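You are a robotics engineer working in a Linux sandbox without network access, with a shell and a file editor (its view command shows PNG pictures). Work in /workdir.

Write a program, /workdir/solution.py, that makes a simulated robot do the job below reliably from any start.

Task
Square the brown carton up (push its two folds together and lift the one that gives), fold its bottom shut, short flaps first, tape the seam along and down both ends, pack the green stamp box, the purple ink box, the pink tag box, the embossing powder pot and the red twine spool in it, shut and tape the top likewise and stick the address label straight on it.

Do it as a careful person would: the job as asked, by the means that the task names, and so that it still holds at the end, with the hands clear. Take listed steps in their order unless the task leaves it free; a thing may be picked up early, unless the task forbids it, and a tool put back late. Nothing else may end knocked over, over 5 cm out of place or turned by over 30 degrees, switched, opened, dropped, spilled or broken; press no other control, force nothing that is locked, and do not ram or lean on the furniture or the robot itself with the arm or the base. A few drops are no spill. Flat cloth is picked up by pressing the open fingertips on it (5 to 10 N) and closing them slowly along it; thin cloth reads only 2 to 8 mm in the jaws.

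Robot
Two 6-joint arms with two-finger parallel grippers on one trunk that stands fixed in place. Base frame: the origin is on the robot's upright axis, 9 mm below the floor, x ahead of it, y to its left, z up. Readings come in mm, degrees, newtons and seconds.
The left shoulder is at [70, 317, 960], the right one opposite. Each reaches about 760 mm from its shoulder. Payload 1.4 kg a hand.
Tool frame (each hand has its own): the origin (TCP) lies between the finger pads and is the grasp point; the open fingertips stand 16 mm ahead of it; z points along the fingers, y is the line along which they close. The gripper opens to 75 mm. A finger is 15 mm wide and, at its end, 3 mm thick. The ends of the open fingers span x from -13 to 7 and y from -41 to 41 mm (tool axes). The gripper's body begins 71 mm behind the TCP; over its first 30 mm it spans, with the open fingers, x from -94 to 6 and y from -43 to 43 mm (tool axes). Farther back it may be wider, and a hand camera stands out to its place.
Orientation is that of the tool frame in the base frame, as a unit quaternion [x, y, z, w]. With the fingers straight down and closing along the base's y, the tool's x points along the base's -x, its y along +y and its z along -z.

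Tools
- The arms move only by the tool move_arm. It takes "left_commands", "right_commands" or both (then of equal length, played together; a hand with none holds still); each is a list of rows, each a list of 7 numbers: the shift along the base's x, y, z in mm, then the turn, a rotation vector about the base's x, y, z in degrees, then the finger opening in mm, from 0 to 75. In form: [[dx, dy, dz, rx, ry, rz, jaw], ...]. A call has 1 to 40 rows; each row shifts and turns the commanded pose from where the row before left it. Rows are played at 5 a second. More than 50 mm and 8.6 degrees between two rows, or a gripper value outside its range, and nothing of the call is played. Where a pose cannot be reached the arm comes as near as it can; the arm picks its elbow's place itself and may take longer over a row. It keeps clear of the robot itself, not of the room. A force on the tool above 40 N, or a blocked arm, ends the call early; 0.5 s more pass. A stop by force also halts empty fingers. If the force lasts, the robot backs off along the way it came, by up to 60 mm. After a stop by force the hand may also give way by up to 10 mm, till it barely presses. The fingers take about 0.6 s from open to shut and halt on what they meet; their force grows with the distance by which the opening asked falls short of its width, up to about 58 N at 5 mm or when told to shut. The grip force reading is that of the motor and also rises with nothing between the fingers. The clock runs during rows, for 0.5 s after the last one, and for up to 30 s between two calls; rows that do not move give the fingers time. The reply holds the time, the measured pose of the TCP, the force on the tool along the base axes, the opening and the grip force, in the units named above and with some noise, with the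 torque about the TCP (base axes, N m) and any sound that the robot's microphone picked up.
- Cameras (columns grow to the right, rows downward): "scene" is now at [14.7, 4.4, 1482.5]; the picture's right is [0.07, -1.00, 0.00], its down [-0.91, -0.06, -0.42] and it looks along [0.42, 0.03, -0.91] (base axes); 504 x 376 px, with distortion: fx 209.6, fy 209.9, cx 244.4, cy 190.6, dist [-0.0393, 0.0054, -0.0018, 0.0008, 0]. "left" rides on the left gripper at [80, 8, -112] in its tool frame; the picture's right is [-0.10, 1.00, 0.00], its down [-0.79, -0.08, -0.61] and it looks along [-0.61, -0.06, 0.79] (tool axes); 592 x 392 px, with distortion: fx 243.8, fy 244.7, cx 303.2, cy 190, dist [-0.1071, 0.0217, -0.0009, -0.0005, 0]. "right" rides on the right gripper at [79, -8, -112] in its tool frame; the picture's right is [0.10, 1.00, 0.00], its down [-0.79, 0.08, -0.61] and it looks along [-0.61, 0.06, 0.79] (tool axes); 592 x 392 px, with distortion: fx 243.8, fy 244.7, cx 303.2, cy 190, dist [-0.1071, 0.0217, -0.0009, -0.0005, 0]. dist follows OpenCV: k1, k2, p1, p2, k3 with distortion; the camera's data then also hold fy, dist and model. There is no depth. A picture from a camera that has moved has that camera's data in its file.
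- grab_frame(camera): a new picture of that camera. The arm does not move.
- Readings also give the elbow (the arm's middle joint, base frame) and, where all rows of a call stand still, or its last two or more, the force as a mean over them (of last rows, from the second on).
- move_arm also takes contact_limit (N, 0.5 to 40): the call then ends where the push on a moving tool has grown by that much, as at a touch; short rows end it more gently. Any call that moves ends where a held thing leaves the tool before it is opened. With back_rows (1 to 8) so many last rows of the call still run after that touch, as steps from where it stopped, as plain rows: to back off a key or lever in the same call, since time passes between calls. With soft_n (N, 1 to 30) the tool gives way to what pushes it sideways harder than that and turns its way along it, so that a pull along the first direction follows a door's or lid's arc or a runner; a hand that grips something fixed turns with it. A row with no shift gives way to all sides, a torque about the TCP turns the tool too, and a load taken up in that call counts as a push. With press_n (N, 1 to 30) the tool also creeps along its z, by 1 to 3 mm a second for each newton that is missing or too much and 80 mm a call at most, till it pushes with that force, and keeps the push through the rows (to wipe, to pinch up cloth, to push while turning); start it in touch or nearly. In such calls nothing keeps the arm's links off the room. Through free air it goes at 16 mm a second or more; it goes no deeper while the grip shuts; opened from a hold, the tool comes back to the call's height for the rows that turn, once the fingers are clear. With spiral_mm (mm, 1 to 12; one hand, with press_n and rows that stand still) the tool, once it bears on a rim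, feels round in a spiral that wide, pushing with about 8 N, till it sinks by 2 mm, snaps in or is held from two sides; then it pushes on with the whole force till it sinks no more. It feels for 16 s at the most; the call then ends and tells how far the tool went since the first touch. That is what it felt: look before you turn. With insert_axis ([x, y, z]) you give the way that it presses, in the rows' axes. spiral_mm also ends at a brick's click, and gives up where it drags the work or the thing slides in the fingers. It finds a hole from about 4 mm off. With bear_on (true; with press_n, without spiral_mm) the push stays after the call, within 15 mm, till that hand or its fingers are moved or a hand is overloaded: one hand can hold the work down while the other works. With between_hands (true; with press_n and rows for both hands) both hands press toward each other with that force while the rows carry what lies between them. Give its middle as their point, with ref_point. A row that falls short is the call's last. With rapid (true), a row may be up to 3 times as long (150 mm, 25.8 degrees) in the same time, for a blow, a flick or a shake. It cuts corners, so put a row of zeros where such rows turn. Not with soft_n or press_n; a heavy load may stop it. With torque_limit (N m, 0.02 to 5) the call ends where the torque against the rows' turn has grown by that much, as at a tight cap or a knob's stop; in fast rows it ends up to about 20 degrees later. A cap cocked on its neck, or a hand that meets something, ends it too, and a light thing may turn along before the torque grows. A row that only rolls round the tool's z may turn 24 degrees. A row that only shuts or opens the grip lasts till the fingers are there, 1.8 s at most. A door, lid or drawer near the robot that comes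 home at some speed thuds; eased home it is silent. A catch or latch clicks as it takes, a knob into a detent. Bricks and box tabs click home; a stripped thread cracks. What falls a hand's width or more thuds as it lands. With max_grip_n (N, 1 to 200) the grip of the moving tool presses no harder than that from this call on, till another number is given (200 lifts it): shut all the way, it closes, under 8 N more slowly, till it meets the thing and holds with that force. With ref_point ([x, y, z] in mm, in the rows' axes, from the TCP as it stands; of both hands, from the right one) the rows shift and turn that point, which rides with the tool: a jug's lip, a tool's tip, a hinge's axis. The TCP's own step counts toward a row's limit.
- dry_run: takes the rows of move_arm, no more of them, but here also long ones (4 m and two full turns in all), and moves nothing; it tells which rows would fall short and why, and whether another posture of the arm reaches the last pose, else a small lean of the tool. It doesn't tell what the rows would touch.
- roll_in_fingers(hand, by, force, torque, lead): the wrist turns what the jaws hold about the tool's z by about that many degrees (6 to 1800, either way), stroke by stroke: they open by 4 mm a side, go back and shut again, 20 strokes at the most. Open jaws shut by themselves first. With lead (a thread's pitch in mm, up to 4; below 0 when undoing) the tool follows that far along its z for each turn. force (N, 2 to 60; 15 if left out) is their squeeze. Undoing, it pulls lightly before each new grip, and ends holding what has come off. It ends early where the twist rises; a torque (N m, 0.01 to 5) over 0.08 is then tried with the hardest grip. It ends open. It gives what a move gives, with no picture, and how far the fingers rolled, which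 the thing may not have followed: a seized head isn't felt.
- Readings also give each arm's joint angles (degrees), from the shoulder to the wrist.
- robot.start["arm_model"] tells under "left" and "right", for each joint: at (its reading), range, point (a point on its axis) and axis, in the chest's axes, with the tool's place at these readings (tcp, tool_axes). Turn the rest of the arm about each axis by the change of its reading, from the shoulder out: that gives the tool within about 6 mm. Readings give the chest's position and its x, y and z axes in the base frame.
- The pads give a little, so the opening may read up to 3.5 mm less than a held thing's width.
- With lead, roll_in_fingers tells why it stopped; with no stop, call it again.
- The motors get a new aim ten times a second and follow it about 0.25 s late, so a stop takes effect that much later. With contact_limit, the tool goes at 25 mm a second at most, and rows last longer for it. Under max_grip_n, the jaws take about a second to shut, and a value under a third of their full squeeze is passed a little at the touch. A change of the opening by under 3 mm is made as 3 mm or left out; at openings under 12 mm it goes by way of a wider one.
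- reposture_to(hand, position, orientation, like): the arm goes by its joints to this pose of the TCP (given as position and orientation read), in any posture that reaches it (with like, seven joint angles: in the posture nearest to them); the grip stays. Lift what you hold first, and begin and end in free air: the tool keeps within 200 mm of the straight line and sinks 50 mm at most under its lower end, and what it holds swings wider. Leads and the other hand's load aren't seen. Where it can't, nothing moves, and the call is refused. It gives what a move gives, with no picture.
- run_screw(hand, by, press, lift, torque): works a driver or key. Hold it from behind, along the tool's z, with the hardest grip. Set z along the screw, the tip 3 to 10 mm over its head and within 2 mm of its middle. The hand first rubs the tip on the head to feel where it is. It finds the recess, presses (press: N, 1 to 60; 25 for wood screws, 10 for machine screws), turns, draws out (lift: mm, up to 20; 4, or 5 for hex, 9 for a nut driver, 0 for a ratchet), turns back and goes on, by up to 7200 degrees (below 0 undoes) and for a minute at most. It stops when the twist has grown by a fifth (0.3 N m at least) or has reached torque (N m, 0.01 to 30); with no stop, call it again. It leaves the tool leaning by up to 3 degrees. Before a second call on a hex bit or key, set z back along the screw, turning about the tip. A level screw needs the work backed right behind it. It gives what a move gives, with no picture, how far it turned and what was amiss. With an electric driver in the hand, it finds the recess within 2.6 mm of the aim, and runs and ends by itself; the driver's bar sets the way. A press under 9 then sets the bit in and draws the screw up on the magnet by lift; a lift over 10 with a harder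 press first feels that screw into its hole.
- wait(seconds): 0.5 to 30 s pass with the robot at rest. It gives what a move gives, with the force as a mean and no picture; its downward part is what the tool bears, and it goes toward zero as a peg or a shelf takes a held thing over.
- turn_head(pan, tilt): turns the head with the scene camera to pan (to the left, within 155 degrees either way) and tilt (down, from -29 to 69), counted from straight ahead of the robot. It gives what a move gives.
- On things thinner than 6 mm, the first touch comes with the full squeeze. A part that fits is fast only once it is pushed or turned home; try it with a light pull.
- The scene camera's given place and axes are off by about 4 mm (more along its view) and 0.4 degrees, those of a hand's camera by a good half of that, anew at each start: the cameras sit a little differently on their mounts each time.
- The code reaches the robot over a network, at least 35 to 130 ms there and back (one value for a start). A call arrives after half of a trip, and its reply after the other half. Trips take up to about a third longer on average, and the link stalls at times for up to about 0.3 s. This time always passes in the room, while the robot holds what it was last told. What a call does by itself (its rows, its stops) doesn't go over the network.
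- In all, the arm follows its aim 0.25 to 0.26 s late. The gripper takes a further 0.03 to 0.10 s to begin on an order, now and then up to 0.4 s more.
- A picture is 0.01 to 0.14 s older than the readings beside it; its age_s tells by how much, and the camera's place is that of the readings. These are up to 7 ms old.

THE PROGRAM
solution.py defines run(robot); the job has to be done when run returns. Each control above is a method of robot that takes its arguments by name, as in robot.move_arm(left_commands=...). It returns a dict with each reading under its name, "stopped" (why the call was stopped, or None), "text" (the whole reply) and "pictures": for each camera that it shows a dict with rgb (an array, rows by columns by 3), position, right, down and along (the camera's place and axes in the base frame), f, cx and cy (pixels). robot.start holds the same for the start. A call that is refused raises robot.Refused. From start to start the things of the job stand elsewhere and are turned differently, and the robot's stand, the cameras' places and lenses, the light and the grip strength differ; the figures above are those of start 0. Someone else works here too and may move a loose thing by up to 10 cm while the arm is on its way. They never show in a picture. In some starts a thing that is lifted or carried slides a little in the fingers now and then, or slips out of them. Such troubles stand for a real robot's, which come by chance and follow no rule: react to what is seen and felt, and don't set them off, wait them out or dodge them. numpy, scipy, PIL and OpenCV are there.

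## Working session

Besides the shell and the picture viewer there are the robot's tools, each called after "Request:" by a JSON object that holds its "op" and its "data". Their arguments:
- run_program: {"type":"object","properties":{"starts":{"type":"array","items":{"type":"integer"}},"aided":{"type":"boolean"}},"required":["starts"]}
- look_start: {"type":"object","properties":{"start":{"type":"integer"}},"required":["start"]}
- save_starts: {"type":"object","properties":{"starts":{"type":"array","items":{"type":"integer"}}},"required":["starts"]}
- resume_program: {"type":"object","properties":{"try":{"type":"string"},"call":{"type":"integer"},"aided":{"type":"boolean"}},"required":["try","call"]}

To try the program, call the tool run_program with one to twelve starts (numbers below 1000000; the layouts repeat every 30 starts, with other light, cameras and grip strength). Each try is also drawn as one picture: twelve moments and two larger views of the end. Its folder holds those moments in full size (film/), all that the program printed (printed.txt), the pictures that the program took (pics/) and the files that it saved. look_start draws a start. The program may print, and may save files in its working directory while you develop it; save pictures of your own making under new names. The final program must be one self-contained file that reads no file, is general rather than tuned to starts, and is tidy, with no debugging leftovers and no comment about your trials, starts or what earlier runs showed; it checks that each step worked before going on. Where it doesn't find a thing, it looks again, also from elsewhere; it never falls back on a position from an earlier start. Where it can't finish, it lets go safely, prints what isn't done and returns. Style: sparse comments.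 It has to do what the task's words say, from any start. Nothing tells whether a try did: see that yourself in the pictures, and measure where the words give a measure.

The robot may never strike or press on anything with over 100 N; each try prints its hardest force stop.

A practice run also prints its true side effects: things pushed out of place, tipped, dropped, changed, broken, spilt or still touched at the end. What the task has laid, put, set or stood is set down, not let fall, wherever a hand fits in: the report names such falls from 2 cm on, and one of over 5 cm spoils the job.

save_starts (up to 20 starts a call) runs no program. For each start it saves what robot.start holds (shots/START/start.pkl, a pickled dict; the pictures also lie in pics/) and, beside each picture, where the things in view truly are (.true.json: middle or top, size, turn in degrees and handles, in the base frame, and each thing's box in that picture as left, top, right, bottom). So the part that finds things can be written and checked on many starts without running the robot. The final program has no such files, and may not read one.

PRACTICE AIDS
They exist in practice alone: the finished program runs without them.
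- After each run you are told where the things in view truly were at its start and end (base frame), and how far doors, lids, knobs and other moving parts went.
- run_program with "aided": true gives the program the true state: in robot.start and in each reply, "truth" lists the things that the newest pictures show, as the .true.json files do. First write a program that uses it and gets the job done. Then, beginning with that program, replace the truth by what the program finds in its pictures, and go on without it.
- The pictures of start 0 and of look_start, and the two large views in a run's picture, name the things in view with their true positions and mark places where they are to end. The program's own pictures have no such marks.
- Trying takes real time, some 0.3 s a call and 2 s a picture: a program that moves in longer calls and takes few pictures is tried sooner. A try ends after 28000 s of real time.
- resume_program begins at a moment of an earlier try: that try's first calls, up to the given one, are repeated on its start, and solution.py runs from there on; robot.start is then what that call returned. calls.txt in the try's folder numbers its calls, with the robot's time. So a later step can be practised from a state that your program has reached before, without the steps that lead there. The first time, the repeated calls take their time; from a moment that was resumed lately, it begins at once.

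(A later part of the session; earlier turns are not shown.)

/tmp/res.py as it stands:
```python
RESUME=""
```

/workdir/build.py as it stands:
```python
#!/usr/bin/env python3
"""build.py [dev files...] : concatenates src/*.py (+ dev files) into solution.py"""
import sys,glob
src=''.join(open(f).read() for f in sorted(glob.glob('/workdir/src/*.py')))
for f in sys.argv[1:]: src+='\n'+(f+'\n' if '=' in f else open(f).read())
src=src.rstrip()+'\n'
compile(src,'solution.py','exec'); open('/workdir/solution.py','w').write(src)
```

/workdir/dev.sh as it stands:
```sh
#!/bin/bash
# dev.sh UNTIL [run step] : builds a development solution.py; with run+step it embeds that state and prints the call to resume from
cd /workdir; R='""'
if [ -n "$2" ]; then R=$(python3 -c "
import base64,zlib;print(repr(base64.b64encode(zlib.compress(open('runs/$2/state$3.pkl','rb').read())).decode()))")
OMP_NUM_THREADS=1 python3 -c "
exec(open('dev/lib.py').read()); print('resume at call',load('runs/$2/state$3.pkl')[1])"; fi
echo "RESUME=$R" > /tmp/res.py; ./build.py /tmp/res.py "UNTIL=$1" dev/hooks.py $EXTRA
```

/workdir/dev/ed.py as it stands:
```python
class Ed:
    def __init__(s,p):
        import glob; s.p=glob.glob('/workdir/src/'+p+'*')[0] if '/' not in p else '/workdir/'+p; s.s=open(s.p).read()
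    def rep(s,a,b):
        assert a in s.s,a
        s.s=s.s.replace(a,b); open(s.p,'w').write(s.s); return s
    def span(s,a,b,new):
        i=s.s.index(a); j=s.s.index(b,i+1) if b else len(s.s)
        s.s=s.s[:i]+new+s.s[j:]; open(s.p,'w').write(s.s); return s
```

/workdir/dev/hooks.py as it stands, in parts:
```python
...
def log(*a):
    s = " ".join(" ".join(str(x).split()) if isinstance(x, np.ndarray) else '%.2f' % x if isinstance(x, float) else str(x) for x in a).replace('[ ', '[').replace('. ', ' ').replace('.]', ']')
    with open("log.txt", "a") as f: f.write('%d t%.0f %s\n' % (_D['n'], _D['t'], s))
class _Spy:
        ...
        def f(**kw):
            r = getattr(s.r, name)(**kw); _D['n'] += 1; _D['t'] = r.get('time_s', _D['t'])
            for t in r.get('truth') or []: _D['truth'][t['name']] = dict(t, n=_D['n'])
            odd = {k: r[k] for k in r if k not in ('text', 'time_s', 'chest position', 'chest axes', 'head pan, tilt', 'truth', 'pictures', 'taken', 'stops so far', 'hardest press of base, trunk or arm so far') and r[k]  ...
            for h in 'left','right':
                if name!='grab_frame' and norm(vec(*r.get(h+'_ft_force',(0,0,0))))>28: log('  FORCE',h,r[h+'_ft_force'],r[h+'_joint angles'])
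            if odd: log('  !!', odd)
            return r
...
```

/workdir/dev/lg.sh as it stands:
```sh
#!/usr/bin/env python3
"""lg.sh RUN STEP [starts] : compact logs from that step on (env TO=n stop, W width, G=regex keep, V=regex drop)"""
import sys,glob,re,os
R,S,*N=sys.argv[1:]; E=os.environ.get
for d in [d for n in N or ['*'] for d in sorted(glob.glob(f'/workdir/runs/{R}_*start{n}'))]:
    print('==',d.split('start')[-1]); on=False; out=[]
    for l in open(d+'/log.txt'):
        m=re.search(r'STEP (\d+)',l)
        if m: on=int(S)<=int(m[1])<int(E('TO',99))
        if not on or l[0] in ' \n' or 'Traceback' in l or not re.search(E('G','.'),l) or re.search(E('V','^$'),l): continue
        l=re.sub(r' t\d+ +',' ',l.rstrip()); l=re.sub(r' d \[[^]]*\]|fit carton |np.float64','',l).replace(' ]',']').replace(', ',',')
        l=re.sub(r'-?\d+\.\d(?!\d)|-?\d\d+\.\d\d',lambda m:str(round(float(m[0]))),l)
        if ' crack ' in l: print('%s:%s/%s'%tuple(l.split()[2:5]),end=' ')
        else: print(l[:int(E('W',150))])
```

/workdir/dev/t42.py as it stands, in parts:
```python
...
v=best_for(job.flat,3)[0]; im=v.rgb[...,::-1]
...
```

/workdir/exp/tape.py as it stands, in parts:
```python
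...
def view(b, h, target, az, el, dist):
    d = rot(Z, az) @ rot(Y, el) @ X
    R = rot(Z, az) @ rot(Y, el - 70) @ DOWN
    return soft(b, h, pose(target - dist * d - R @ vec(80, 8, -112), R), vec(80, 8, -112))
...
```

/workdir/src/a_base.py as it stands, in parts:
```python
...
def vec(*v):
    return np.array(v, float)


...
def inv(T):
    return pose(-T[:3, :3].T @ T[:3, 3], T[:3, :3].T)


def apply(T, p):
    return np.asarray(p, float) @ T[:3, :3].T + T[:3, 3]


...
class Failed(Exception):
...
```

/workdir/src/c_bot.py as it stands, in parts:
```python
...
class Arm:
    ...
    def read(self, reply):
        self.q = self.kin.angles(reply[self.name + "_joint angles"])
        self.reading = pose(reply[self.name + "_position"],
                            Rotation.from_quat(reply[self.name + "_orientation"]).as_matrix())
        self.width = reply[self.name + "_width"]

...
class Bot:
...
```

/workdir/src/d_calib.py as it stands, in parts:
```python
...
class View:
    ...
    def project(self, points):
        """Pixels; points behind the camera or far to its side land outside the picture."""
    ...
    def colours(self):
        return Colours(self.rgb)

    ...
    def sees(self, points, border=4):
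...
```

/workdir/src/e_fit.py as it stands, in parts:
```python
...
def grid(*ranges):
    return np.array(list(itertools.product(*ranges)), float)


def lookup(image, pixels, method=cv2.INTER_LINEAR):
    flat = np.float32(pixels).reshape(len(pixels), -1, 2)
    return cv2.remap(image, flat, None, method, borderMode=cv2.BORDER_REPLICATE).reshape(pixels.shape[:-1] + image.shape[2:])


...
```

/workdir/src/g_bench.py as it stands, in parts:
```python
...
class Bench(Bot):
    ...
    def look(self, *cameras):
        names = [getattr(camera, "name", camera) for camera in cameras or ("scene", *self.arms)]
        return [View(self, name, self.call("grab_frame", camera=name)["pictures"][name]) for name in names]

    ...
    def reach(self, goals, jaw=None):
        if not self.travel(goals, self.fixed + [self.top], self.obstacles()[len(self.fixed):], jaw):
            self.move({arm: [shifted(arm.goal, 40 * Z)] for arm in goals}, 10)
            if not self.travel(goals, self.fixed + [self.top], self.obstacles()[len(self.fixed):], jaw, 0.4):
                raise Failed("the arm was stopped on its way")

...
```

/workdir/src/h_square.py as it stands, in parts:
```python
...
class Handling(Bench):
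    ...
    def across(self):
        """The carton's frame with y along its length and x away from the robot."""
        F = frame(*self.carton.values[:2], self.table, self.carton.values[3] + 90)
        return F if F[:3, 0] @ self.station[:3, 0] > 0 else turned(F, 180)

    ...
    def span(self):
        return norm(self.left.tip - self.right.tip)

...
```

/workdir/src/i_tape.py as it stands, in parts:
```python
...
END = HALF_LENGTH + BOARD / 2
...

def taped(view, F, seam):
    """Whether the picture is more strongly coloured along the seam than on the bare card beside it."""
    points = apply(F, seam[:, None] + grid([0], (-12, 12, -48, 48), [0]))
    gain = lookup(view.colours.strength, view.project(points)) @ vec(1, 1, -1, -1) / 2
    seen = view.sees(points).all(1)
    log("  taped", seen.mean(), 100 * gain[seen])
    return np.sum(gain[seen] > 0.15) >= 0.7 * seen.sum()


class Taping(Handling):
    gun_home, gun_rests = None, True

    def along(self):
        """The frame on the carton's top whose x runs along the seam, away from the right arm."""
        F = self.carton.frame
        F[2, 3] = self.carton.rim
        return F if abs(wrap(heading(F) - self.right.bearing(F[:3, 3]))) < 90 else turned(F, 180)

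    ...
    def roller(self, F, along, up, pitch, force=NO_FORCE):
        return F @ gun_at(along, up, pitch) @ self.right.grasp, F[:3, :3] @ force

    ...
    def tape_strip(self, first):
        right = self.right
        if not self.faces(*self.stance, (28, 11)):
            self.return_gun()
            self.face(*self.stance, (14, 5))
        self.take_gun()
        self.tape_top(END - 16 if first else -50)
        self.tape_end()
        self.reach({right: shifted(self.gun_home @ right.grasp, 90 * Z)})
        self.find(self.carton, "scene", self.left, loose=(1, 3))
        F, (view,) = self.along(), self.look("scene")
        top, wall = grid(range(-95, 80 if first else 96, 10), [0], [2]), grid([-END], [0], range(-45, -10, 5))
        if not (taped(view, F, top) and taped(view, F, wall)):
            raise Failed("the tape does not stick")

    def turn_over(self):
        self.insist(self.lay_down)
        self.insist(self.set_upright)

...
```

```bash
cd /workdir && python3 - <<'E'
exec(open('/workdir/dev/ed.py').read())
e=Ed('i_')
e.span('def taped(','class Taping','''def taped(views, F, seam):
    """Whether a picture is more strongly coloured along the seam than on the bare card beside it."""
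    points = apply(F, seam[:, None] + grid([0], (-12, 12, -48, 48), [0]))
    gain = np.array([lookup(view.colours.strength, view.project(points)) for view in views]) @ vec(1, 1, -1, -1) / 2
    seen = np.array([view.sees(points).all(1) for view in views])
    log("  taped", seen.mean(1), 100 * gain[-1] * seen[-1])
    return np.any(seen & (gain > 0.15), 0).sum() >= 0.7 * seen.any(0).sum()


''')
e.span('''        F, (view,) = self.along(), self.look("scene")''','''    def turn_over''','''        F, views = self.along(), self.look("scene")
        top, wall = grid(range(-95, 80 if first else 96, 10), [0], [2]), grid([-END], [0], range(-45, -10, 5))
        if not taped(views, F, wall):
            self.reach({right: self.roller(F, -END - 20, 100, 33)[0]})
            views += self.look(right)
        if not (taped(views, F, top) and taped(views, F, wall)):
            raise Failed("the tape does not stick")

''')
E
sed -n 1,190p src/h_square.py
```

```text
# ---------------------------------------------------------------- handling the carton

FOLD = 180
FLAT_AREA = np.vstack([grid((-126, 126), range(-180, 181, 30), [0], [0]), grid(range(-100, 101, 25), (-180, 180), [0], [0]),
                       grid([0], (-54, 54), [0], [126])])
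FLAT_FOLDS = grid([0], (-FOLD, FOLD), [0], [0])
LEAN = 20
BENDING_FORCES = (6, 11.5, 11, 9, 7.3, 6, 4, 1.7, -0.8), (0, -0.5, -1.5, -2.3, -2.7, -4, -6, -10.5, -5.3)
FOLDING_BACK = (132, 7.5), (115, 3.8), (100, 2.5), (85, 1.2), (70, 0)
WRIST_PLAY = grid(range(-30, 21, 2), range(-20, 46, 5))


def lack(room, wanted):
    return np.maximum(wanted - room, 0) ** 2


def leaning(arm, y, z, lean=LEAN):
    """A fingertip at a fold, pointing down and inward; the fingers are a little apart."""
    return tip_at((0, y, z), rot(X, -arm.side * lean) @ DOWN, TIP + (3 - 5 * arm.side) * Y)


def slanted(az, pitch):
    """Fingers pointing along az and down by pitch, the camera under them."""
    return rot(Z, az) @ rot(Y, pitch - 90) @ DOWN


def level(arm, az, dip):
    """Fingers pointing along az and down by dip, one above the other, the camera on the arm's inner side."""
    return rot(Z, az) @ axes(rot(Y, dip) @ X, -arm.side * Y)


def folder(arm, angle, off=0, force=0):
    """The fingertips on the outside of a short flap, about the carton's rim."""
    s, c = sincos(angle)
    normal, r = unit((0, arm.side * c, max(s, 0))), 58 if angle > 0 else FLAP
    p = vec(-6, arm.side * (104 - r * s), r * c + 55 - r) + (4 + off) * normal
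    return tip_at(p, rot(X, -15 * arm.side) @ slanted(0, 74)), -force * normal


class Handling(Bench):
    def table_room(self, balls):
        """Millimetres between these balls and the other things, as seen from above."""
        posts = [Solid(s.pose, 0 * Z, 2 * s.half + 999 * Z, form=s.form) for s in self.obstacles(self.carton) if s not in self.fixed]
        return clearance(balls, posts + self.fixed)

    @cached_property
    def station(self):
        """The work place: near both arms, with room to turn the carton; its x halves the angle between the arms."""
        spots = grid(range(380, 600, 5), range(-200, 360, 5), [self.table], [134])
        cost = lack(self.table_room(spots[:, None]), 25)
        cost += lack(self.depth(spots), 125) + lack(spots[:, 0], 440)
        x, y, _, _ = spots[(cost + norm(spots[:, :2] - (455, 15)) ** 2 / 100).argmin()]
        return frame(x, y, self.table, np.mean([arm.bearing((x, y)) for arm in self.arms]))

    def best_place(self, poses, yaw, price=lambda F: 0):
        """The frame near the station in which the arms best reach these poses, given about the carton's rim."""
        steps = grid(range(-60, 100, 12), range(-96, 100, 12), [0], range(-20, 21, 4))
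        F = frame(*(steps + (*self.station[:2, 3], self.carton.rim, yaw)).T)
        cost = price(F) + norm(steps / (20, 20, 1, 5)) ** 2 + lack(self.depth(F[:, :3, 3]), 115) + lack(F[:, 0, 3], 435)
        cost += lack(self.table_room(carried(F, grid([0], [0], [-100], [134]))), 15)
        for arm, T in poses:
            q, margin = arm.kin.solve(F @ T)
            room = arm.room(q, self.obstacles(self.carton), jaw=0)
            cost += lack(margin, 12) + lack(room, 20) / 4 + 3 * lack(room, 6)
        log("  place", cost.min(), steps[cost.argmin()])
        return F[cost.argmin()]

    def across(self):
        """The carton's frame with y along its length and x away from the robot."""
        F = frame(*self.carton.values[:2], self.table, self.carton.values[3] + 90)
        return F if F[:3, 0] @ self.station[:3, 0] > 0 else turned(F, 180)

    def slide_at(self, F):
        """How far the left fold is to travel while the carton opens."""
        return np.clip(75 - dot(self.station[:3, 3] - F[..., :3, 3], F[..., :3, 1]), 0, 130)

    def lay_out(self):
        """Drags the flat carton to where both hands have room at its folds."""
        def frames(places):
            return frame(places[..., 0], places[..., 1], self.table, places[..., 2])

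        def room(places):
            F = frames(places)
            return np.minimum(self.table_room(carried(F, FLAT_AREA)), self.depth(F[..., :3, 3]) - 55)

        solids, (x, y, _) = self.obstacles(self.carton), self.station[:3, 3]
        for _ in range(8):
            here = vec(*self.carton.values[:2], wrap(self.carton.values[3] + 90))
            places = np.vstack([here, grid(x + np.arange(-90, 70, 15), y + np.arange(-140, 210, 7), range(-28, 37, 4))])
            F, wanted = frames(places), np.where(np.arange(len(places)), 12, 4)
            tube = F[:, :3, 3] + (75 - self.slide_at(F))[:, None] * F[:, :3, 1]
            cost = (norm(tube - self.station[:3, 3]) / 20) ** 2 + ((places[:, 2] - heading(self.station)) / 7) ** 2
            cost += lack(room(places), wanted) + lack(self.depth(carried(F, FLAT_FOLDS)).min(-1) - 40, wanted)
            for arm in self.arms:
                q, margin = arm.kin.solve(F @ leaning(arm, arm.side * (FOLD + 9), 5))
                cost += 2 * lack(arm.room(q, solids, jaw=8 - 8 * arm.side), wanted) + lack(2 * margin, wanted + 4)
                cost += lack((tube + 110 * arm.side * F[:, :3, 1])[:, 0] - 365, wanted)
            if cost[0] < cost.min() + 10:
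                return
            path = detour(here, places[cost.argmin()], lambda places: [room(places)], vec(30, 30, 8), 16)[0]
            self.drag(frames(path[:1 + math.ceil(20 / (1 + abs(path[-1, 2] - here[2]) // 55))]))
        raise Failed("the flat carton does not slide into place")

    def drag(self, path):
        def press(arm, F, up=0):
            p = apply(F, arm.side * spot + (11 + up) * Z)
            return tip_at(p, slanted(arm.bearing(p), 78))

        def stroke(arm):
            poses = [press(arm, F) for F in path]
            pulls = [2.5 * unit(apply(B, TIP) - apply(A, TIP) + 1e-3) for A, B in zip(poses, poses[1:])]
            return [(T, pull - 6 * Z) for T, pull in zip(poses[:1] + poses + poses[-1:], [0] + pulls + [pulls[-1], 0])]

        flat = self.carton
        spot = rot(Z, heading(self.station) - heading(path[len(path) // 2])) @ (92 * Y)
        self.approach(flat, lambda: {arm: press(arm, turned(flat.frame, 90), 60) for arm in self.arms})
        if norm(flat.values[:2] - path[0][:2, 3]) < 12:
            self.both(lambda arm: [press(arm, path[0])], speed=15)
            self.both(stroke, speed=10)
            self.both(lambda arm: [press(arm, path[-1]), press(arm, path[-1], 90)], speed=20)
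            flat.values[:4] = *path[-1][:3, 3], heading(path[-1]) - 90
            self.find(flat)

    def fold_at(self, arm):
        """Where this arm's fingertip meets its fold, along the carton and above the table."""
        s, c = sincos(self.carton.skew)
        return arm.side * (105 + 77 * s), 2.5 if arm is self.left else 1.2 + 150 * c

    def span(self):
        return norm(self.left.tip - self.right.tip)

    def crack(self, jaw, squeeze):
        """Pushes the folds together with the right one held up; False if a fingertip misses its fold."""
        def at(arm, out, up, push=0, down=0):
            y, z = self.fold_at(arm)
            F = self.across()
            return F @ leaning(arm, y + arm.side * out, z + up + error.get(arm, 0)), -push * arm.side * F[:3, 1] - down * Z

        (left, right), error, flat = self.arms, {}, self.carton is self.flat
        self.approach(self.carton, lambda: {arm: at(arm, 12, 55)[0] for arm in self.arms}, jaw=20)
        left.jaw, right.jaw, weight = 4, jaw, {left: 2.5, right: 2.5 * flat}
        self.both(lambda arm: [at(arm, 8, 10)] * 2, speed=15)
        self.settle(left, right, times=1)
        self.both(lambda arm: [at(arm, 8, 0, 0, weight[arm])] * 2, speed=5)
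        error = {arm: arm.tip[2] - apply(arm.goal, TIP)[2] for arm in self.arms if weight[arm]}
        self.both(lambda arm: [at(arm, 0, 0, push, weight[arm]) for push in (1, 3, 5, 7)], speed=4)
        least = norm(np.subtract(*map(self.fold_at, self.arms))) - 3
        log("  touch", *error.values(), self.span() - least - 3, left.width, right.width)
        if self.span() > least and self.carton.skew > 80:
            pushes, lift = (7, squeeze, squeeze, squeeze, squeeze, 11), max(23 - self.fold_at(right)[1], 4)
            self.move({left: [at(left, 0, 0, push, 2.5 - push / 16) for push in pushes],
                       right: [at(right, 0, lift, push, push / 13 - 0.6) for push in pushes]}, 5)
            log("  squeezed", right.tip[2] - self.table, self.span() - least - 3, left.width, right.width)
        return self.span() > least

    def bend(self):
        """Lifts the right fold till the carton is square, and on so that the creases set. Returns where the left fold ends."""
        def hands(angle):
            s, c = sincos(angle)
            shift = slide * np.clip((angle - 36) / 54, 0, 1)
            push = vec(0, *(np.interp(angle, (2, 8, 20, 36, 50, 75, 90, 100, 140), force) for force in BENDING_FORCES))
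            brace = vec(0, -push[1] - min(shift / 2, 2.5), -2.5)
            return {left: (F @ leaning(left, y - shift, 2, np.interp(angle, (25, 88), (LEAN, 33))), F[:3, :3] @ brace),
                    right: (F @ leaning(right, y - shift - 212 - 150 * c, 3 + 150 * s, np.interp(angle, (20, 50, 90, 140), (LEAN, 35, 35, 25))),
                            F[:3, :3] @ push)}

        def play(first, last, *arms):
            angles = np.linspace(first, last, 2 + round(abs(last - first) / 3))
            done = self.move({arm: [hands(angle)[arm] for angle in angles] for arm in arms})
            log("  bend", last, apply(inv(F), left.tip), apply(inv(F), right.tip), span - self.span())
            return done

        (left, right), F, span = self.arms, self.across(), self.span()
        start = math.degrees(math.asin(np.clip((right.tip[2] - self.table) / 150, 0.15, 0.98)))
        y, slide, gives = apply(inv(F), left.tip)[1] - 2, self.slide_at(F) * (start < 40), True
        if start < 20:
            gives, start = play(start, 36, left, right) and 8 < span - self.span() < 50, 36
        risen = play(start, 90 if gives else 2, left, right) and right.tip[2] > self.table + 140
        y, slide = apply(inv(F), left.tip)[1] - 2, 0
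        if risen:
            self.go(left, *[F @ leaning(left, y + out, up, 33) for out, up in ((6, 5), (15, 40), (85, 150), (130, 220))], speed=25)
            play(92, 149, right)
            self.go(right, right.pose, shifted(right.pose, 50 * Z), speed=4)
            self.go(right, shifted(right.goal, 70 * (Z - F[:3, 1])), speed=15)
        else:
            self.back_off(F)
        return y

    def back_off(self, F):
        self.both(lambda arm: [(arm.pose, arm.force / 2), arm.pose, shifted(arm.pose, 8 * arm.side * F[:3, 1] + 2 * Z)], speed=5)
```

```bash
cd /workdir && V="STEP|heard|NO 0.[012]" W=140 dev/lg.sh 073 1 54
```

```text
== 54
63 ok 0.42 [535 85 740 -82] [488,153,819] -82 LW=2
69 ok 0.48 [425 81 740 -70] [366,139,819] -71 LW=2
73 ok 0.54 [422 83 743 -71] [366,139,819] -71 LW=2
77 touch 8.66 2.45 -45 4.00 16
82 NO 0.30 [429 63 738 -71 68 0 0 0 0] [350,167,819] -71 LW=2
82 ok 0.44 [412 109 738 -71 86 -1 -2 2 4] [350,167,819] -71 LW=2
82 ok 0.48 [406 111 745 -71] [350,167,819] -71 LW=2
89 ok 0.48 [406 109 738 -71 86 0 1 -1 -1] [350,167,819] -71
89 ok 0.52 [411 111 739 -71 86 1 -4 4 5] [350,167,819] -71
89 ok 0.48 [407 108 741 -71] [350,167,819] -71
93 ok 0.48 [409 108 740 -71] [350,167,819] -71 LW=2
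99 ok 0.50 [412 76 740 -70] [352,133,819] -70 LW=2
103 ok 0.60 [411 78 742 -70] [352,133,819] -70 LW=2
107 touch 0.85 1.51 4.53 3.40 13
108 squeezed 22 4.61 3.10 12
109 bend 36 [2 180 3] [2 -174 82] 5.35
110 bend 2 [3 180 3] [-3 -187 6] 0.90
115 ok 0.40 [358 67 738 -69 56 0 0 1 0] [353,132,819] -71 LW=2
115 NO 0.33 [412 76 738 -70 68 0 0 0 0] [353,132,819] -71 LW=2
115 ok 0.47 [414 76 739 -71 85 -1 -2 2 5] [353,132,819] -71 LW=2
115 ok 0.55 [410 76 744 -70] [353,132,819] -71 LW=2
122 ok 0.52 [414 76 738 -71 86 1 -3 3 4] [353,132,819] -71
122 ok 0.52 [414 76 739 -71 86 1 -4 4 5] [353,132,819] -71
122 ok 0.49 [410 74 741 -71] [353,132,819] -71
126 ok 0.59 [411 76 742 -71] [353,132,819] -71 LW=2
130 touch 0.95 2.02 6.11 3.40 16
131 squeezed 28 5.21 3.10 15
132 bend 36 [1 183 2] [0 -154 91] 21
133 !! {'stopped': 'stopped in row 8 (left hand): the force on the tool passed its limit at 40 N (the readings are from after the stop); the
133 bend 90 [8 153 4] [0 -162 118] 33
138 NO 0.37 [416 60 738 -71 50 0 0 0 0] [366,100,819] -70
138 ok 0.42 [427 46 739 -70 76 1 0 2 6] [366,100,819] -70
138 ok 0.42 [427 46 739 -70 76 1 0 3 5] [366,100,819] -70
138 NO 0.35 [411 76 742 -71] [366,100,819] -70
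145 ok 0.47 [427 47 739 -70 77 2 0 4 4] [366,100,819] -70
145 ok 0.47 [427 47 739 -70 77 2 -1 4 5] [366,100,819] -70
145 NO 0.37 [411 76 742 -71] [366,100,819] -70
149 NO 0.36 [427 47 738 -70 77 2 0 4 4] [366,100,819] -70 LW=10
156 ok 0.48 [428 47 739 -70 78 3 -1 4 4] [366,100,819] -70
161 touch 0.95 -12 3.70 20
166 NO 0.36 [424 57 738 -70 50 0 0 0 0] [368,97,819] -70 LW=11
166 ok 0.41 [428 42 738 -70 75 1 1 2 5] [368,97,819] -70 LW=11
166 ok 0.42 [430 42 738 -71 76 0 -0 3 4] [368,97,819] -70 LW=11
166 NO 0.37 [411 76 742 -71] [368,97,819] -70 LW=11
173 ok 0.45 [428 43 739 -70 77 2 -1 4 4] [368,97,819] -70
173 ok 0.46 [429 43 740 -70 77 1 -1 4 4] [368,97,819] -70
173 NO 0.34 [411 76 742 -71] [368,97,819] -70
177 ok 0.51 [429 42 740 -71 78 1 -1 2 3] [368,97,819] -70 LW=11
183 ok 0.53 [416 70 740 -70 86 0 -2 2 4] [354,126,819] -70 LW=2
187 ok 0.47 [416 71 739 -70 84 0 -2 1 4] [354,126,819] -70 LW=2
191 touch 1.00 5.27 3.40 16
192 squeezed 26 5.54 3.10 15
193 bend 36 [-1 186 2] [3 -148 94] 22
194 !! {'stopped': 'stopped in row 8 (left hand): the force on the tool passed its limit at 40 N (the readings are from after the stop); the
194 bend 90 [8 155 4] [1 -160 118] 34
199 NO 0.36 [421 56 738 -70 50 0 0 0 0] [363,102,819] -72
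199 ok 0.40 [421 46 739 -72 73 0 2 2 5] [363,102,819] -72
199 ok 0.40 [422 46 739 -72 74 0 1 2 5] [363,102,819] -72
199 NO 0.30 [411 76 742 -71] [363,102,819] -72
206 ok 0.46 [421 46 740 -72 75 2 0 4 5] [363,102,819] -72
206 ok 0.46 [421 46 740 -72 75 1 0 4 4] [363,102,819] -72
206 NO 0.30 [411 76 742 -71] [363,102,819] -72
210 ok 0.51 [421 45 740 -73 76 1 -1 2 3] [363,102,819] -72 LW=12
216 ok 0.54 [417 69 740 -70 86 0 -2 2 4] [355,124,819] -70 LW=2
220 ok 0.47 [417 70 739 -70 84 0 -2 1 4] [355,124,819] -70 LW=2
224 touch 1.09 4.01 3.40 12
225 squeezed 24 3.85 3.10 12
226 bend 36 [-1 184 2] [1 -150 92] 21
227 !! {'stopped': 'stopped in row 10 (left hand): the force on the tool passed its limit at 40 N (the readings are from after the stop); th
227 bend 90 [10 146 4] [-3 -162 122] 37
232 NO 0.36 [425 47 738 -70 50 0 0 0 0] [368,102,819] -74
232 ok 0.41 [425 43 739 -74 76 1 1 2 5] [368,102,819] -74
232 ok 0.40 [425 43 739 -74 76 0 0 3 5] [368,102,819] -74
232 NO 0.34 [411 76 742 -71] [368,102,819] -74
239 ok 0.45 [425 43 740 -74 77 2 0 4 4] [368,102,819] -74
239 ok 0.45 [425 43 740 -74 77 1 -1 4 4] [368,102,819] -74
239 NO 0.35 [411 76 742 -71] [368,102,819] -74
243 ok 0.51 [425 43 740 -74 78 1 0 2 3] [368,102,819] -74 LW=10
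249 ok 0.53 [416 70 741 -70 86 0 -2 2 3] [356,125,819] -70 LW=2
253 ok 0.49 [417 70 739 -70 85 0 -2 0 3] [356,125,819] -70 LW=2
257 touch 1.13 5.50 3.40 16
258 squeezed 31 3.64 3.10 15
259 bend 36 [-1 184 2] [3 -149 94] 22
260 !! {'stopped': 'stopped in row 8 (left hand): the force on the tool passed its limit at 40 N (the readings are from after the stop); the
260 bend 90 [7 161 4] [1 -159 116] 28
265 NO 0.38 [420 62 738 -70 50 0 0 0 0] [359,109,819] -70 LW=9
265 ok 0.42 [419 54 739 -70 77 0 0 2 5] [359,109,819] -70 LW=9
265 ok 0.42 [419 54 739 -70 77 0 0 3 5] [359,109,819] -70 LW=9
265 NO 0.38 [411 76 742 -71] [359,109,819] -70 LW=9
272 ok 0.49 [420 55 739 -70 79 2 -1 3 5] [359,109,819] -70
272 ok 0.49 [420 55 740 -70 79 2 -1 4 5] [359,109,819] -70
272 ok 0.40 [421 52 750 -68] [359,109,819] -70
<run_path>.Failed: the carton does not open
```

```bash
cd /workdir && grep -m1 "force on the tool" runs/073_start54/log.txt | cut -c1-900; grep FORCE runs/073_start54/log.txt | head -3; sed -n '131,134p' runs/073_start54/calls.txt | cut -c1-300; sed -n 190,240p src/h_square.py; ls runs/073_start54/film; python3 - <<'E'
import cv2,glob,numpy as np
fs=sorted(glob.glob('/workdir/runs/073_start54/film/*'))
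print([cv2.imread(f).shape for f in fs][:2])
E
```

```text
133 t227   !! {'stopped': 'stopped in row 8 (left hand): the force on the tool passed its limit at 40 N (the readings are from after the stop); the commanded pose is now the measured one', 'stopped in row 8 (left hand)': 'the force on the tool passed its limit at 40 N (the readings are from after the stop); the commanded pose is now the measured one'}
131 222.1 s move_arm
132 224.6 s move_arm
133 226.8 s move_arm
134 228.1 s move_arm
        self.both(lambda arm: [(arm.pose, arm.force / 2), arm.pose, shifted(arm.pose, 8 * arm.side * F[:3, 1] + 2 * Z)], speed=5)
        self.both(lambda arm: [shifted(arm.goal, 6 * arm.side * F[:3, 1] + 60 * Z), F @ leaning(arm, 260 * arm.side, 200)], speed=20)

    def recognise(self, *guesses):
        """Takes the carton to be as in the first guess that fits the pictures well, or else as in the best."""
        views = self.look()
        best = next((guess for guess in guesses if guess.fit(views, 60, 25) and guess.score > 0.6), None)
        self.things[0] = best or self.search(*guesses)
        if self.carton.skew > 86:
            self.flat.values, self.things[0] = self.carton.values[:4], self.flat

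    def square(self):
        for jaw, squeeze in (16, 19), (13, 20), (16, 22), (19, 22), (16, 25), (13, 25), (16, 28):
            if self.carton.skew > 68:
                self.lay_out()
            if self.crack(jaw, squeeze):
                y = self.bend()
            else:
                y = apply(inv(self.across()), self.left.tip)[1]
                self.back_off(self.across())
            F = self.across()
            guesses = [Carton((*apply(F, (y - 3 - HALF_LENGTH - HALF_WIDTH * sincos(skew)[0]) * Y), heading(F) - 90, skew))
                       for skew in (3, 25, 50, 68, 80)]
            self.things[0] = guesses[0]
            self.recognise(*guesses, self.flat)
            if self.carton.skew < 8:
                return
        raise Failed("the carton does not open")

    def wrist(self, arm, F, half, up=0):
        """The best pose, and its cost, for fingertips on an upright wall half a span to the arm's side of a frame.

        They grip only while the fingers are nearly level; the hand rolls as the frame tilts."""
        inward = -arm.side * F[:3, 1]
        p = F[:3, 3] - half * inward + up * Z
        square_on = -arm.side * wrap(azimuth(inward) - arm.bearing(p))
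        swing, twist = (WRIST_PLAY + (np.interp(square_on, (-10, 55, 125), (12, 38, 74)), azimuth((F[2, 2], -F[2, 0])))).T
        T = frame(*p, arm.bearing(p) - arm.side * swing) @ pose(R=level(arm, 0, 13)) @ frame(0, 0, 0, -arm.side * twist) @ pose(-TIP)
        q, margin = arm.kin.solve(T)
        lacks = lack(margin, 10) + lack(arm.room(q, self.obstacles(self.carton), jaw=0), 12) + lack(60 - abs(square_on - swing), 0)
        best = (lacks + norm(WRIST_PLAY / (5, 8)) ** 2).argmin()
        return T[best], lacks[best]

    def clamp(self, half, path_of, force=5):
        """Presses a fingertip on each of two opposite walls and carries the point between them through some frames."""
        def at(arm, F, push=0, out=0, up=0):
            return self.wrist(arm, F, half + BOARD + out, up)[0], -push * arm.side * F[:3, 1]

        def hover():
            F = path_of()[0]
            return {arm: at(arm, F, 0, 32, 25)[0] for arm in self.arms}
00_0s.png
01_39s.png
02_99s.png
03_141s.png
04_179s.png
05_244s.png
06_290s.png
07_374s.png
08_406s.png
09_434s.png
10_484s.png
11_519s.png
[(400, 640, 3), (400, 640, 3)]
```

View /workdir/runs/073_start54/film.png

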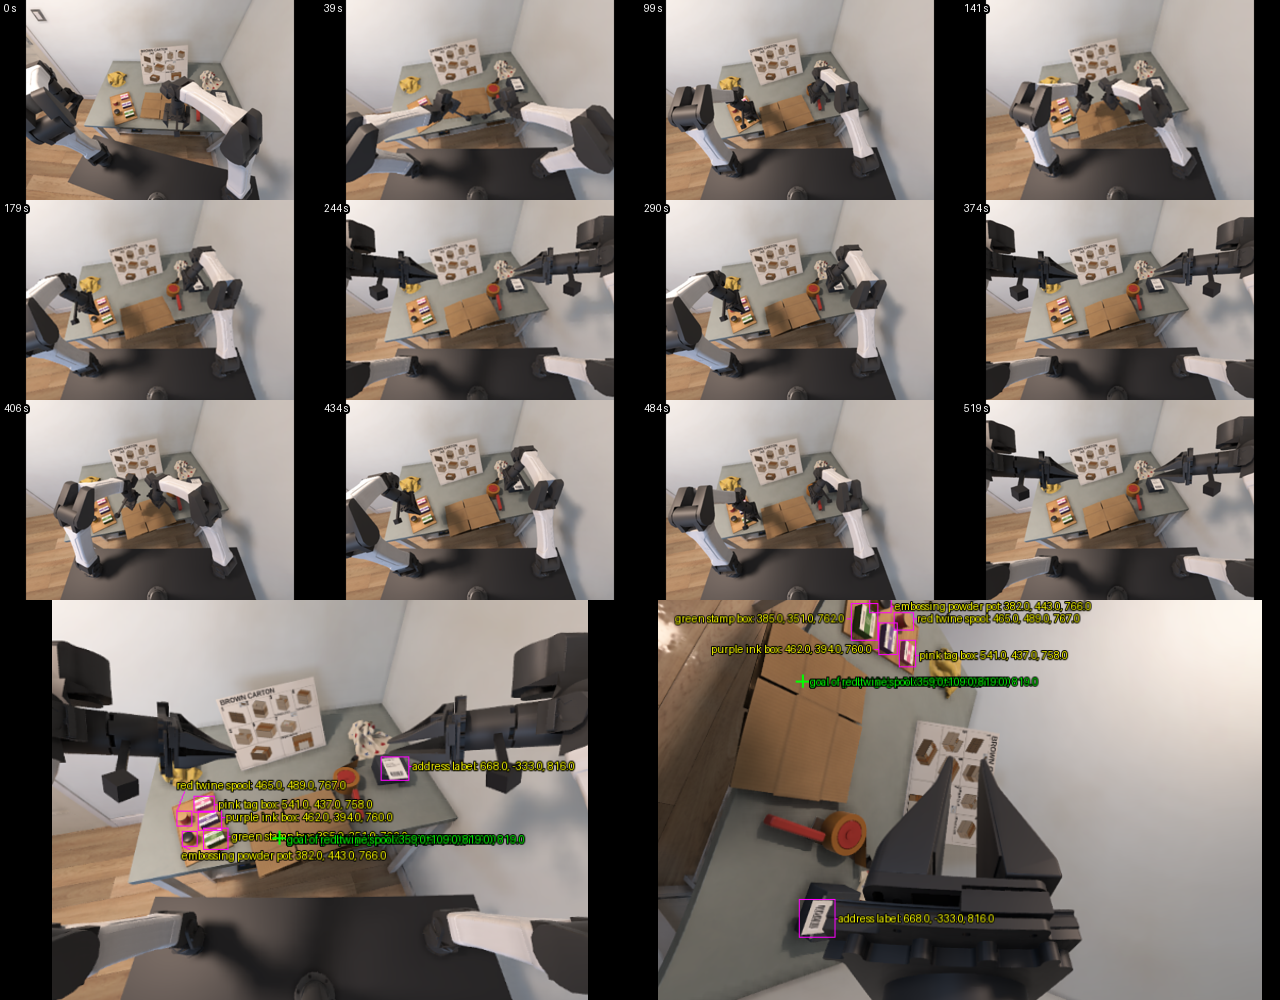

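```bash
cd /workdir && grep " cal " runs/073_start54/log.txt; sed -n 3,14p runs/073_start54/log.txt | cut -c1-150; cat > dev/x4.py <<'E'
_call = Bot.call
def _call2(self, name, **kw):
    import inspect
    if name == 'move_arm' and any(f.function == 'play' for f in inspect.stack()) and 'left_commands' in kw:
        n = len(kw['left_commands'])
        for i in range(0, n, 3):
            r = _call(self, name, **{k: v[i:i + 3] for k, v in kw.items()})
            log('   row', i, vec(*r['left_ft_force']), vec(*r['right_ft_force']), vec(*r['left_joint angles']), apply(inv(self.across()), self.left.tip))
            if r['stopped']: raise Exception('stop')
        return r
    return _call(self, name, **kw)
Bot.call = _call2
E
EXTRA=dev/x4.py ./dev.sh 1 073_start54 1; python3 - <<'E'
import cv2,numpy as np
cv2.imwrite('/workdir/v/m.png',cv2.resize(cv2.imread('/workdir/runs/073_start54/f073_carton.jpg'),None,fx=1.3,fy=1.3))
E
```

```text
59 t50   cal [-0.1 -0 -0.1 1.8 0.7 3 ] [0.3 0.8 -0.4 5 -2.8 -2.2]
59 t50   cal [-0.1 -0 -0.1 1.8 0.7 3 ] [0.3 0.8 -0.4 5 -2.8 -2.2]
59 t50   fit carton ok 0.66 [529.2 81.8 742 -83.1] d [69.2 1.8 2 6.9] [488.0, 153.0, 819.0] -82 
59 t50   fit tape gun ok 0.76 [512.1 -175.1 765.6 4.3] d [57.6 41.5 -1.4 4.3] 
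59 t50   fit label feeder ok 0.62 [660.2 -334.8 815.2 7.8] d [85.6 41.8 1.2 7.8] 
59 t50   fit tray ok 0.77 [441 402.7 739.9 -54.6] d [-93.6 -30.7 2 -54.6] 
59 t50   fit purple ink box ok 0.49 [459.9 374.9 743.9 -54.5] d [18.9 -27.8 -2 0.1] [([467.0, 375.0, 760.0], 125.0)]
59 t50   fit pink tag box ok 0.74 [533.3 427.2 743 -54.6] d [92.3 24.5 -2.9 0 ] [([540.0, 428.0, 758.0], 125.0)]
59 t50   fit embossing powder pot ok 0.71 [374.9 414.6 743.4 -54.6] d [-66.1 12 -2.5 0 ] [([382.0, 415.0, 766.0], 125.0)]
59 t50   fit red twine spool ok 0.45 [452.9 470.8 744.8 -54.6] d [11.9 68.1 -1.1 0 ] [([459.0, 471.0, 767.0], 125.0)]
59 t50   fit green stamp box ok 0.64 [388.4 323.4 744.8 -54.6] d [-52.6 -79.2 -1.1 -0 ] [([395.0, 324.0, 762.0], 125.0)]
59 t50 STEP 1 square the carton up
63 t84   fit carton ok 0.42 [535.4 84.8 739.6 -81.7] d [0.8 1.4 1.7 0.3] [488.0, 153.0, 819.0] -82 LW=2
resume at call 59
```

View /workdir/v/m.png

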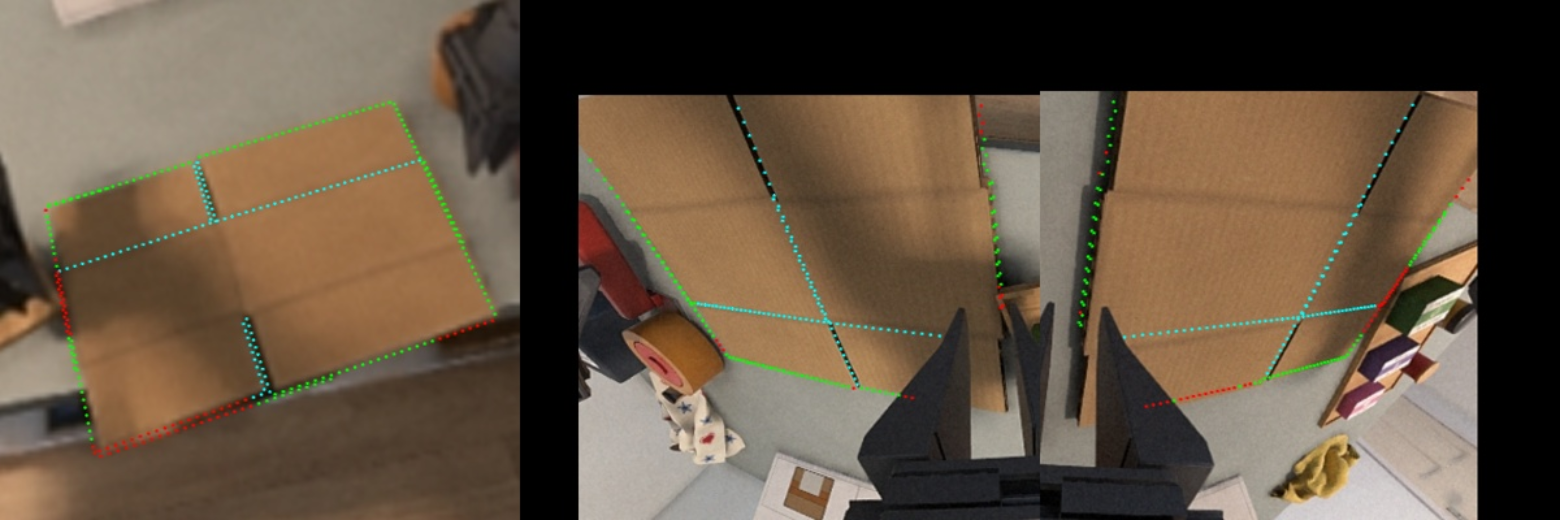

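Request:
{"op": "resume_program", "data": {"try": "073_start54", "call": 59}}

```text
start 54: the program ran to its end; ended at 239 s after 104 calls; force stops 0; side effects: none; picture: runs/074_start54/film.png
truly, at the start (base frame, mm): green stamp box middle [395.0, 324.0, 762.0], turned 125.0 degrees; brown carton inside top [488.0, 153.0, 819.0], turned -82.0 degrees; purple ink box middle [467.0, 375.0, 760.0], turned 125.0 degrees; pink tag box middle [540.0, 428.0, 758.0], turned 125.0 degrees; embossing powder pot middle [382.0, 415.0, 766.0], turned 125.0 degrees; red twine spool middle [459.0, 471.0, 767.0], turned 125.0 degrees; address label middle [668.0, -333.0, 816.0], turned -83.0 degrees; brown carton back bottom flap middle [464.0, -2.0, 752.0], turned to 0.0 degrees (shut 90.0, open 0.0); brown carton right bottom flap middle [472.0, -31.0, 745.0], turned to -0.0 degrees (shut 90.0, open 0.0); brown carton front bottom flap middle [444.0, 147.0, 743.0], turned to 0.0 degrees (shut 90.0, open 0.0); brown carton left bottom flap middle [443.0, 177.0, 749.0], turned to 0.0 degrees (shut 90.0, open 0.0); brown carton back wall middle [552.0, 10.0, 752.0], turned to 178.0 degrees (shut 90.0, open 0.0); brown carton left wall middle [528.0, 189.0, 749.0], turned to 2.0 degrees (shut 90.0, open 0.0); order goods board middle [449.0, 407.0, 746.0], turned 125.0 degrees; brown carton back top flap middle [640.0, 23.0, 752.0], turned to 0.0 degrees (shut 90.0, open 0.0); red tape gun middle [606.0, -149.0, 770.0], turned 4.0 degrees
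truly, at the end (base frame, mm): brown carton middle [430.0, 57.0, 743.0], turned -74.0 degrees; green stamp box middle [382.0, 356.0, 762.0], turned 118.0 degrees; purple ink box middle [459.0, 397.0, 760.0], turned 118.0 degrees; pink tag box middle [539.0, 439.0, 758.0], turned 117.0 degrees; embossing powder pot middle [380.0, 448.0, 766.0], turned 118.0 degrees; red twine spool middle [465.0, 493.0, 767.0], turned 117.0 degrees; address label middle [668.0, -333.0, 816.0], turned -83.0 degrees; brown carton back bottom flap middle [346.0, 26.0, 896.0], turned to 0.0 degrees (shut 90.0, open 0.0); brown carton back wall middle [432.0, 50.0, 896.0], turned to 92.6 degrees (shut 90.0, open 0.0); brown carton back top flap middle [517.0, 74.0, 896.0], turned to 0.0 degrees (shut 90.0, open 0.0); brown carton left bottom flap middle [320.0, 133.0, 820.0], turned to 0.0 degrees (shut 90.0, open 0.0)
truly, parts that move: brown carton back bottom flap turns from 90 (shut) to 0 (open) degrees: 0 at the start, 0 to 0 on the way, 0 at the end; brown carton right bottom flap turns from 90 (shut) to 0 (open) degrees: -0 at the start, -0 to -0 on the way, 0 at the end; brown carton front bottom flap turns from 90 (shut) to 0 (open) degrees: 0 at the start, 0 to 0 on the way, 0 at the end; brown carton left bottom flap turns from 90 (shut) to 0 (open) degrees: 0 at the start, 0 to 0 on the way, 0 at the end; brown carton back wall turns from 90 (shut) to 0 (open) degrees: 178 at the start, 45 to 178 on the way, 92.6 at the end; brown carton left wall turns from 90 (shut) to 0 (open) degrees: 2 at the start, 2 to 111.8 on the way, 87.4 at the end; brown carton back top flap turns from 90 (shut) to 0 (open) degrees: 0 at the start, 0 to 0 on the way, 0 at the end; brown carton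 left top flap turns from 90 (shut) to 0 (open) degrees: 0 at the start, 0 to 0 on the way, 0 at the end
reached 2 163 238.9
```

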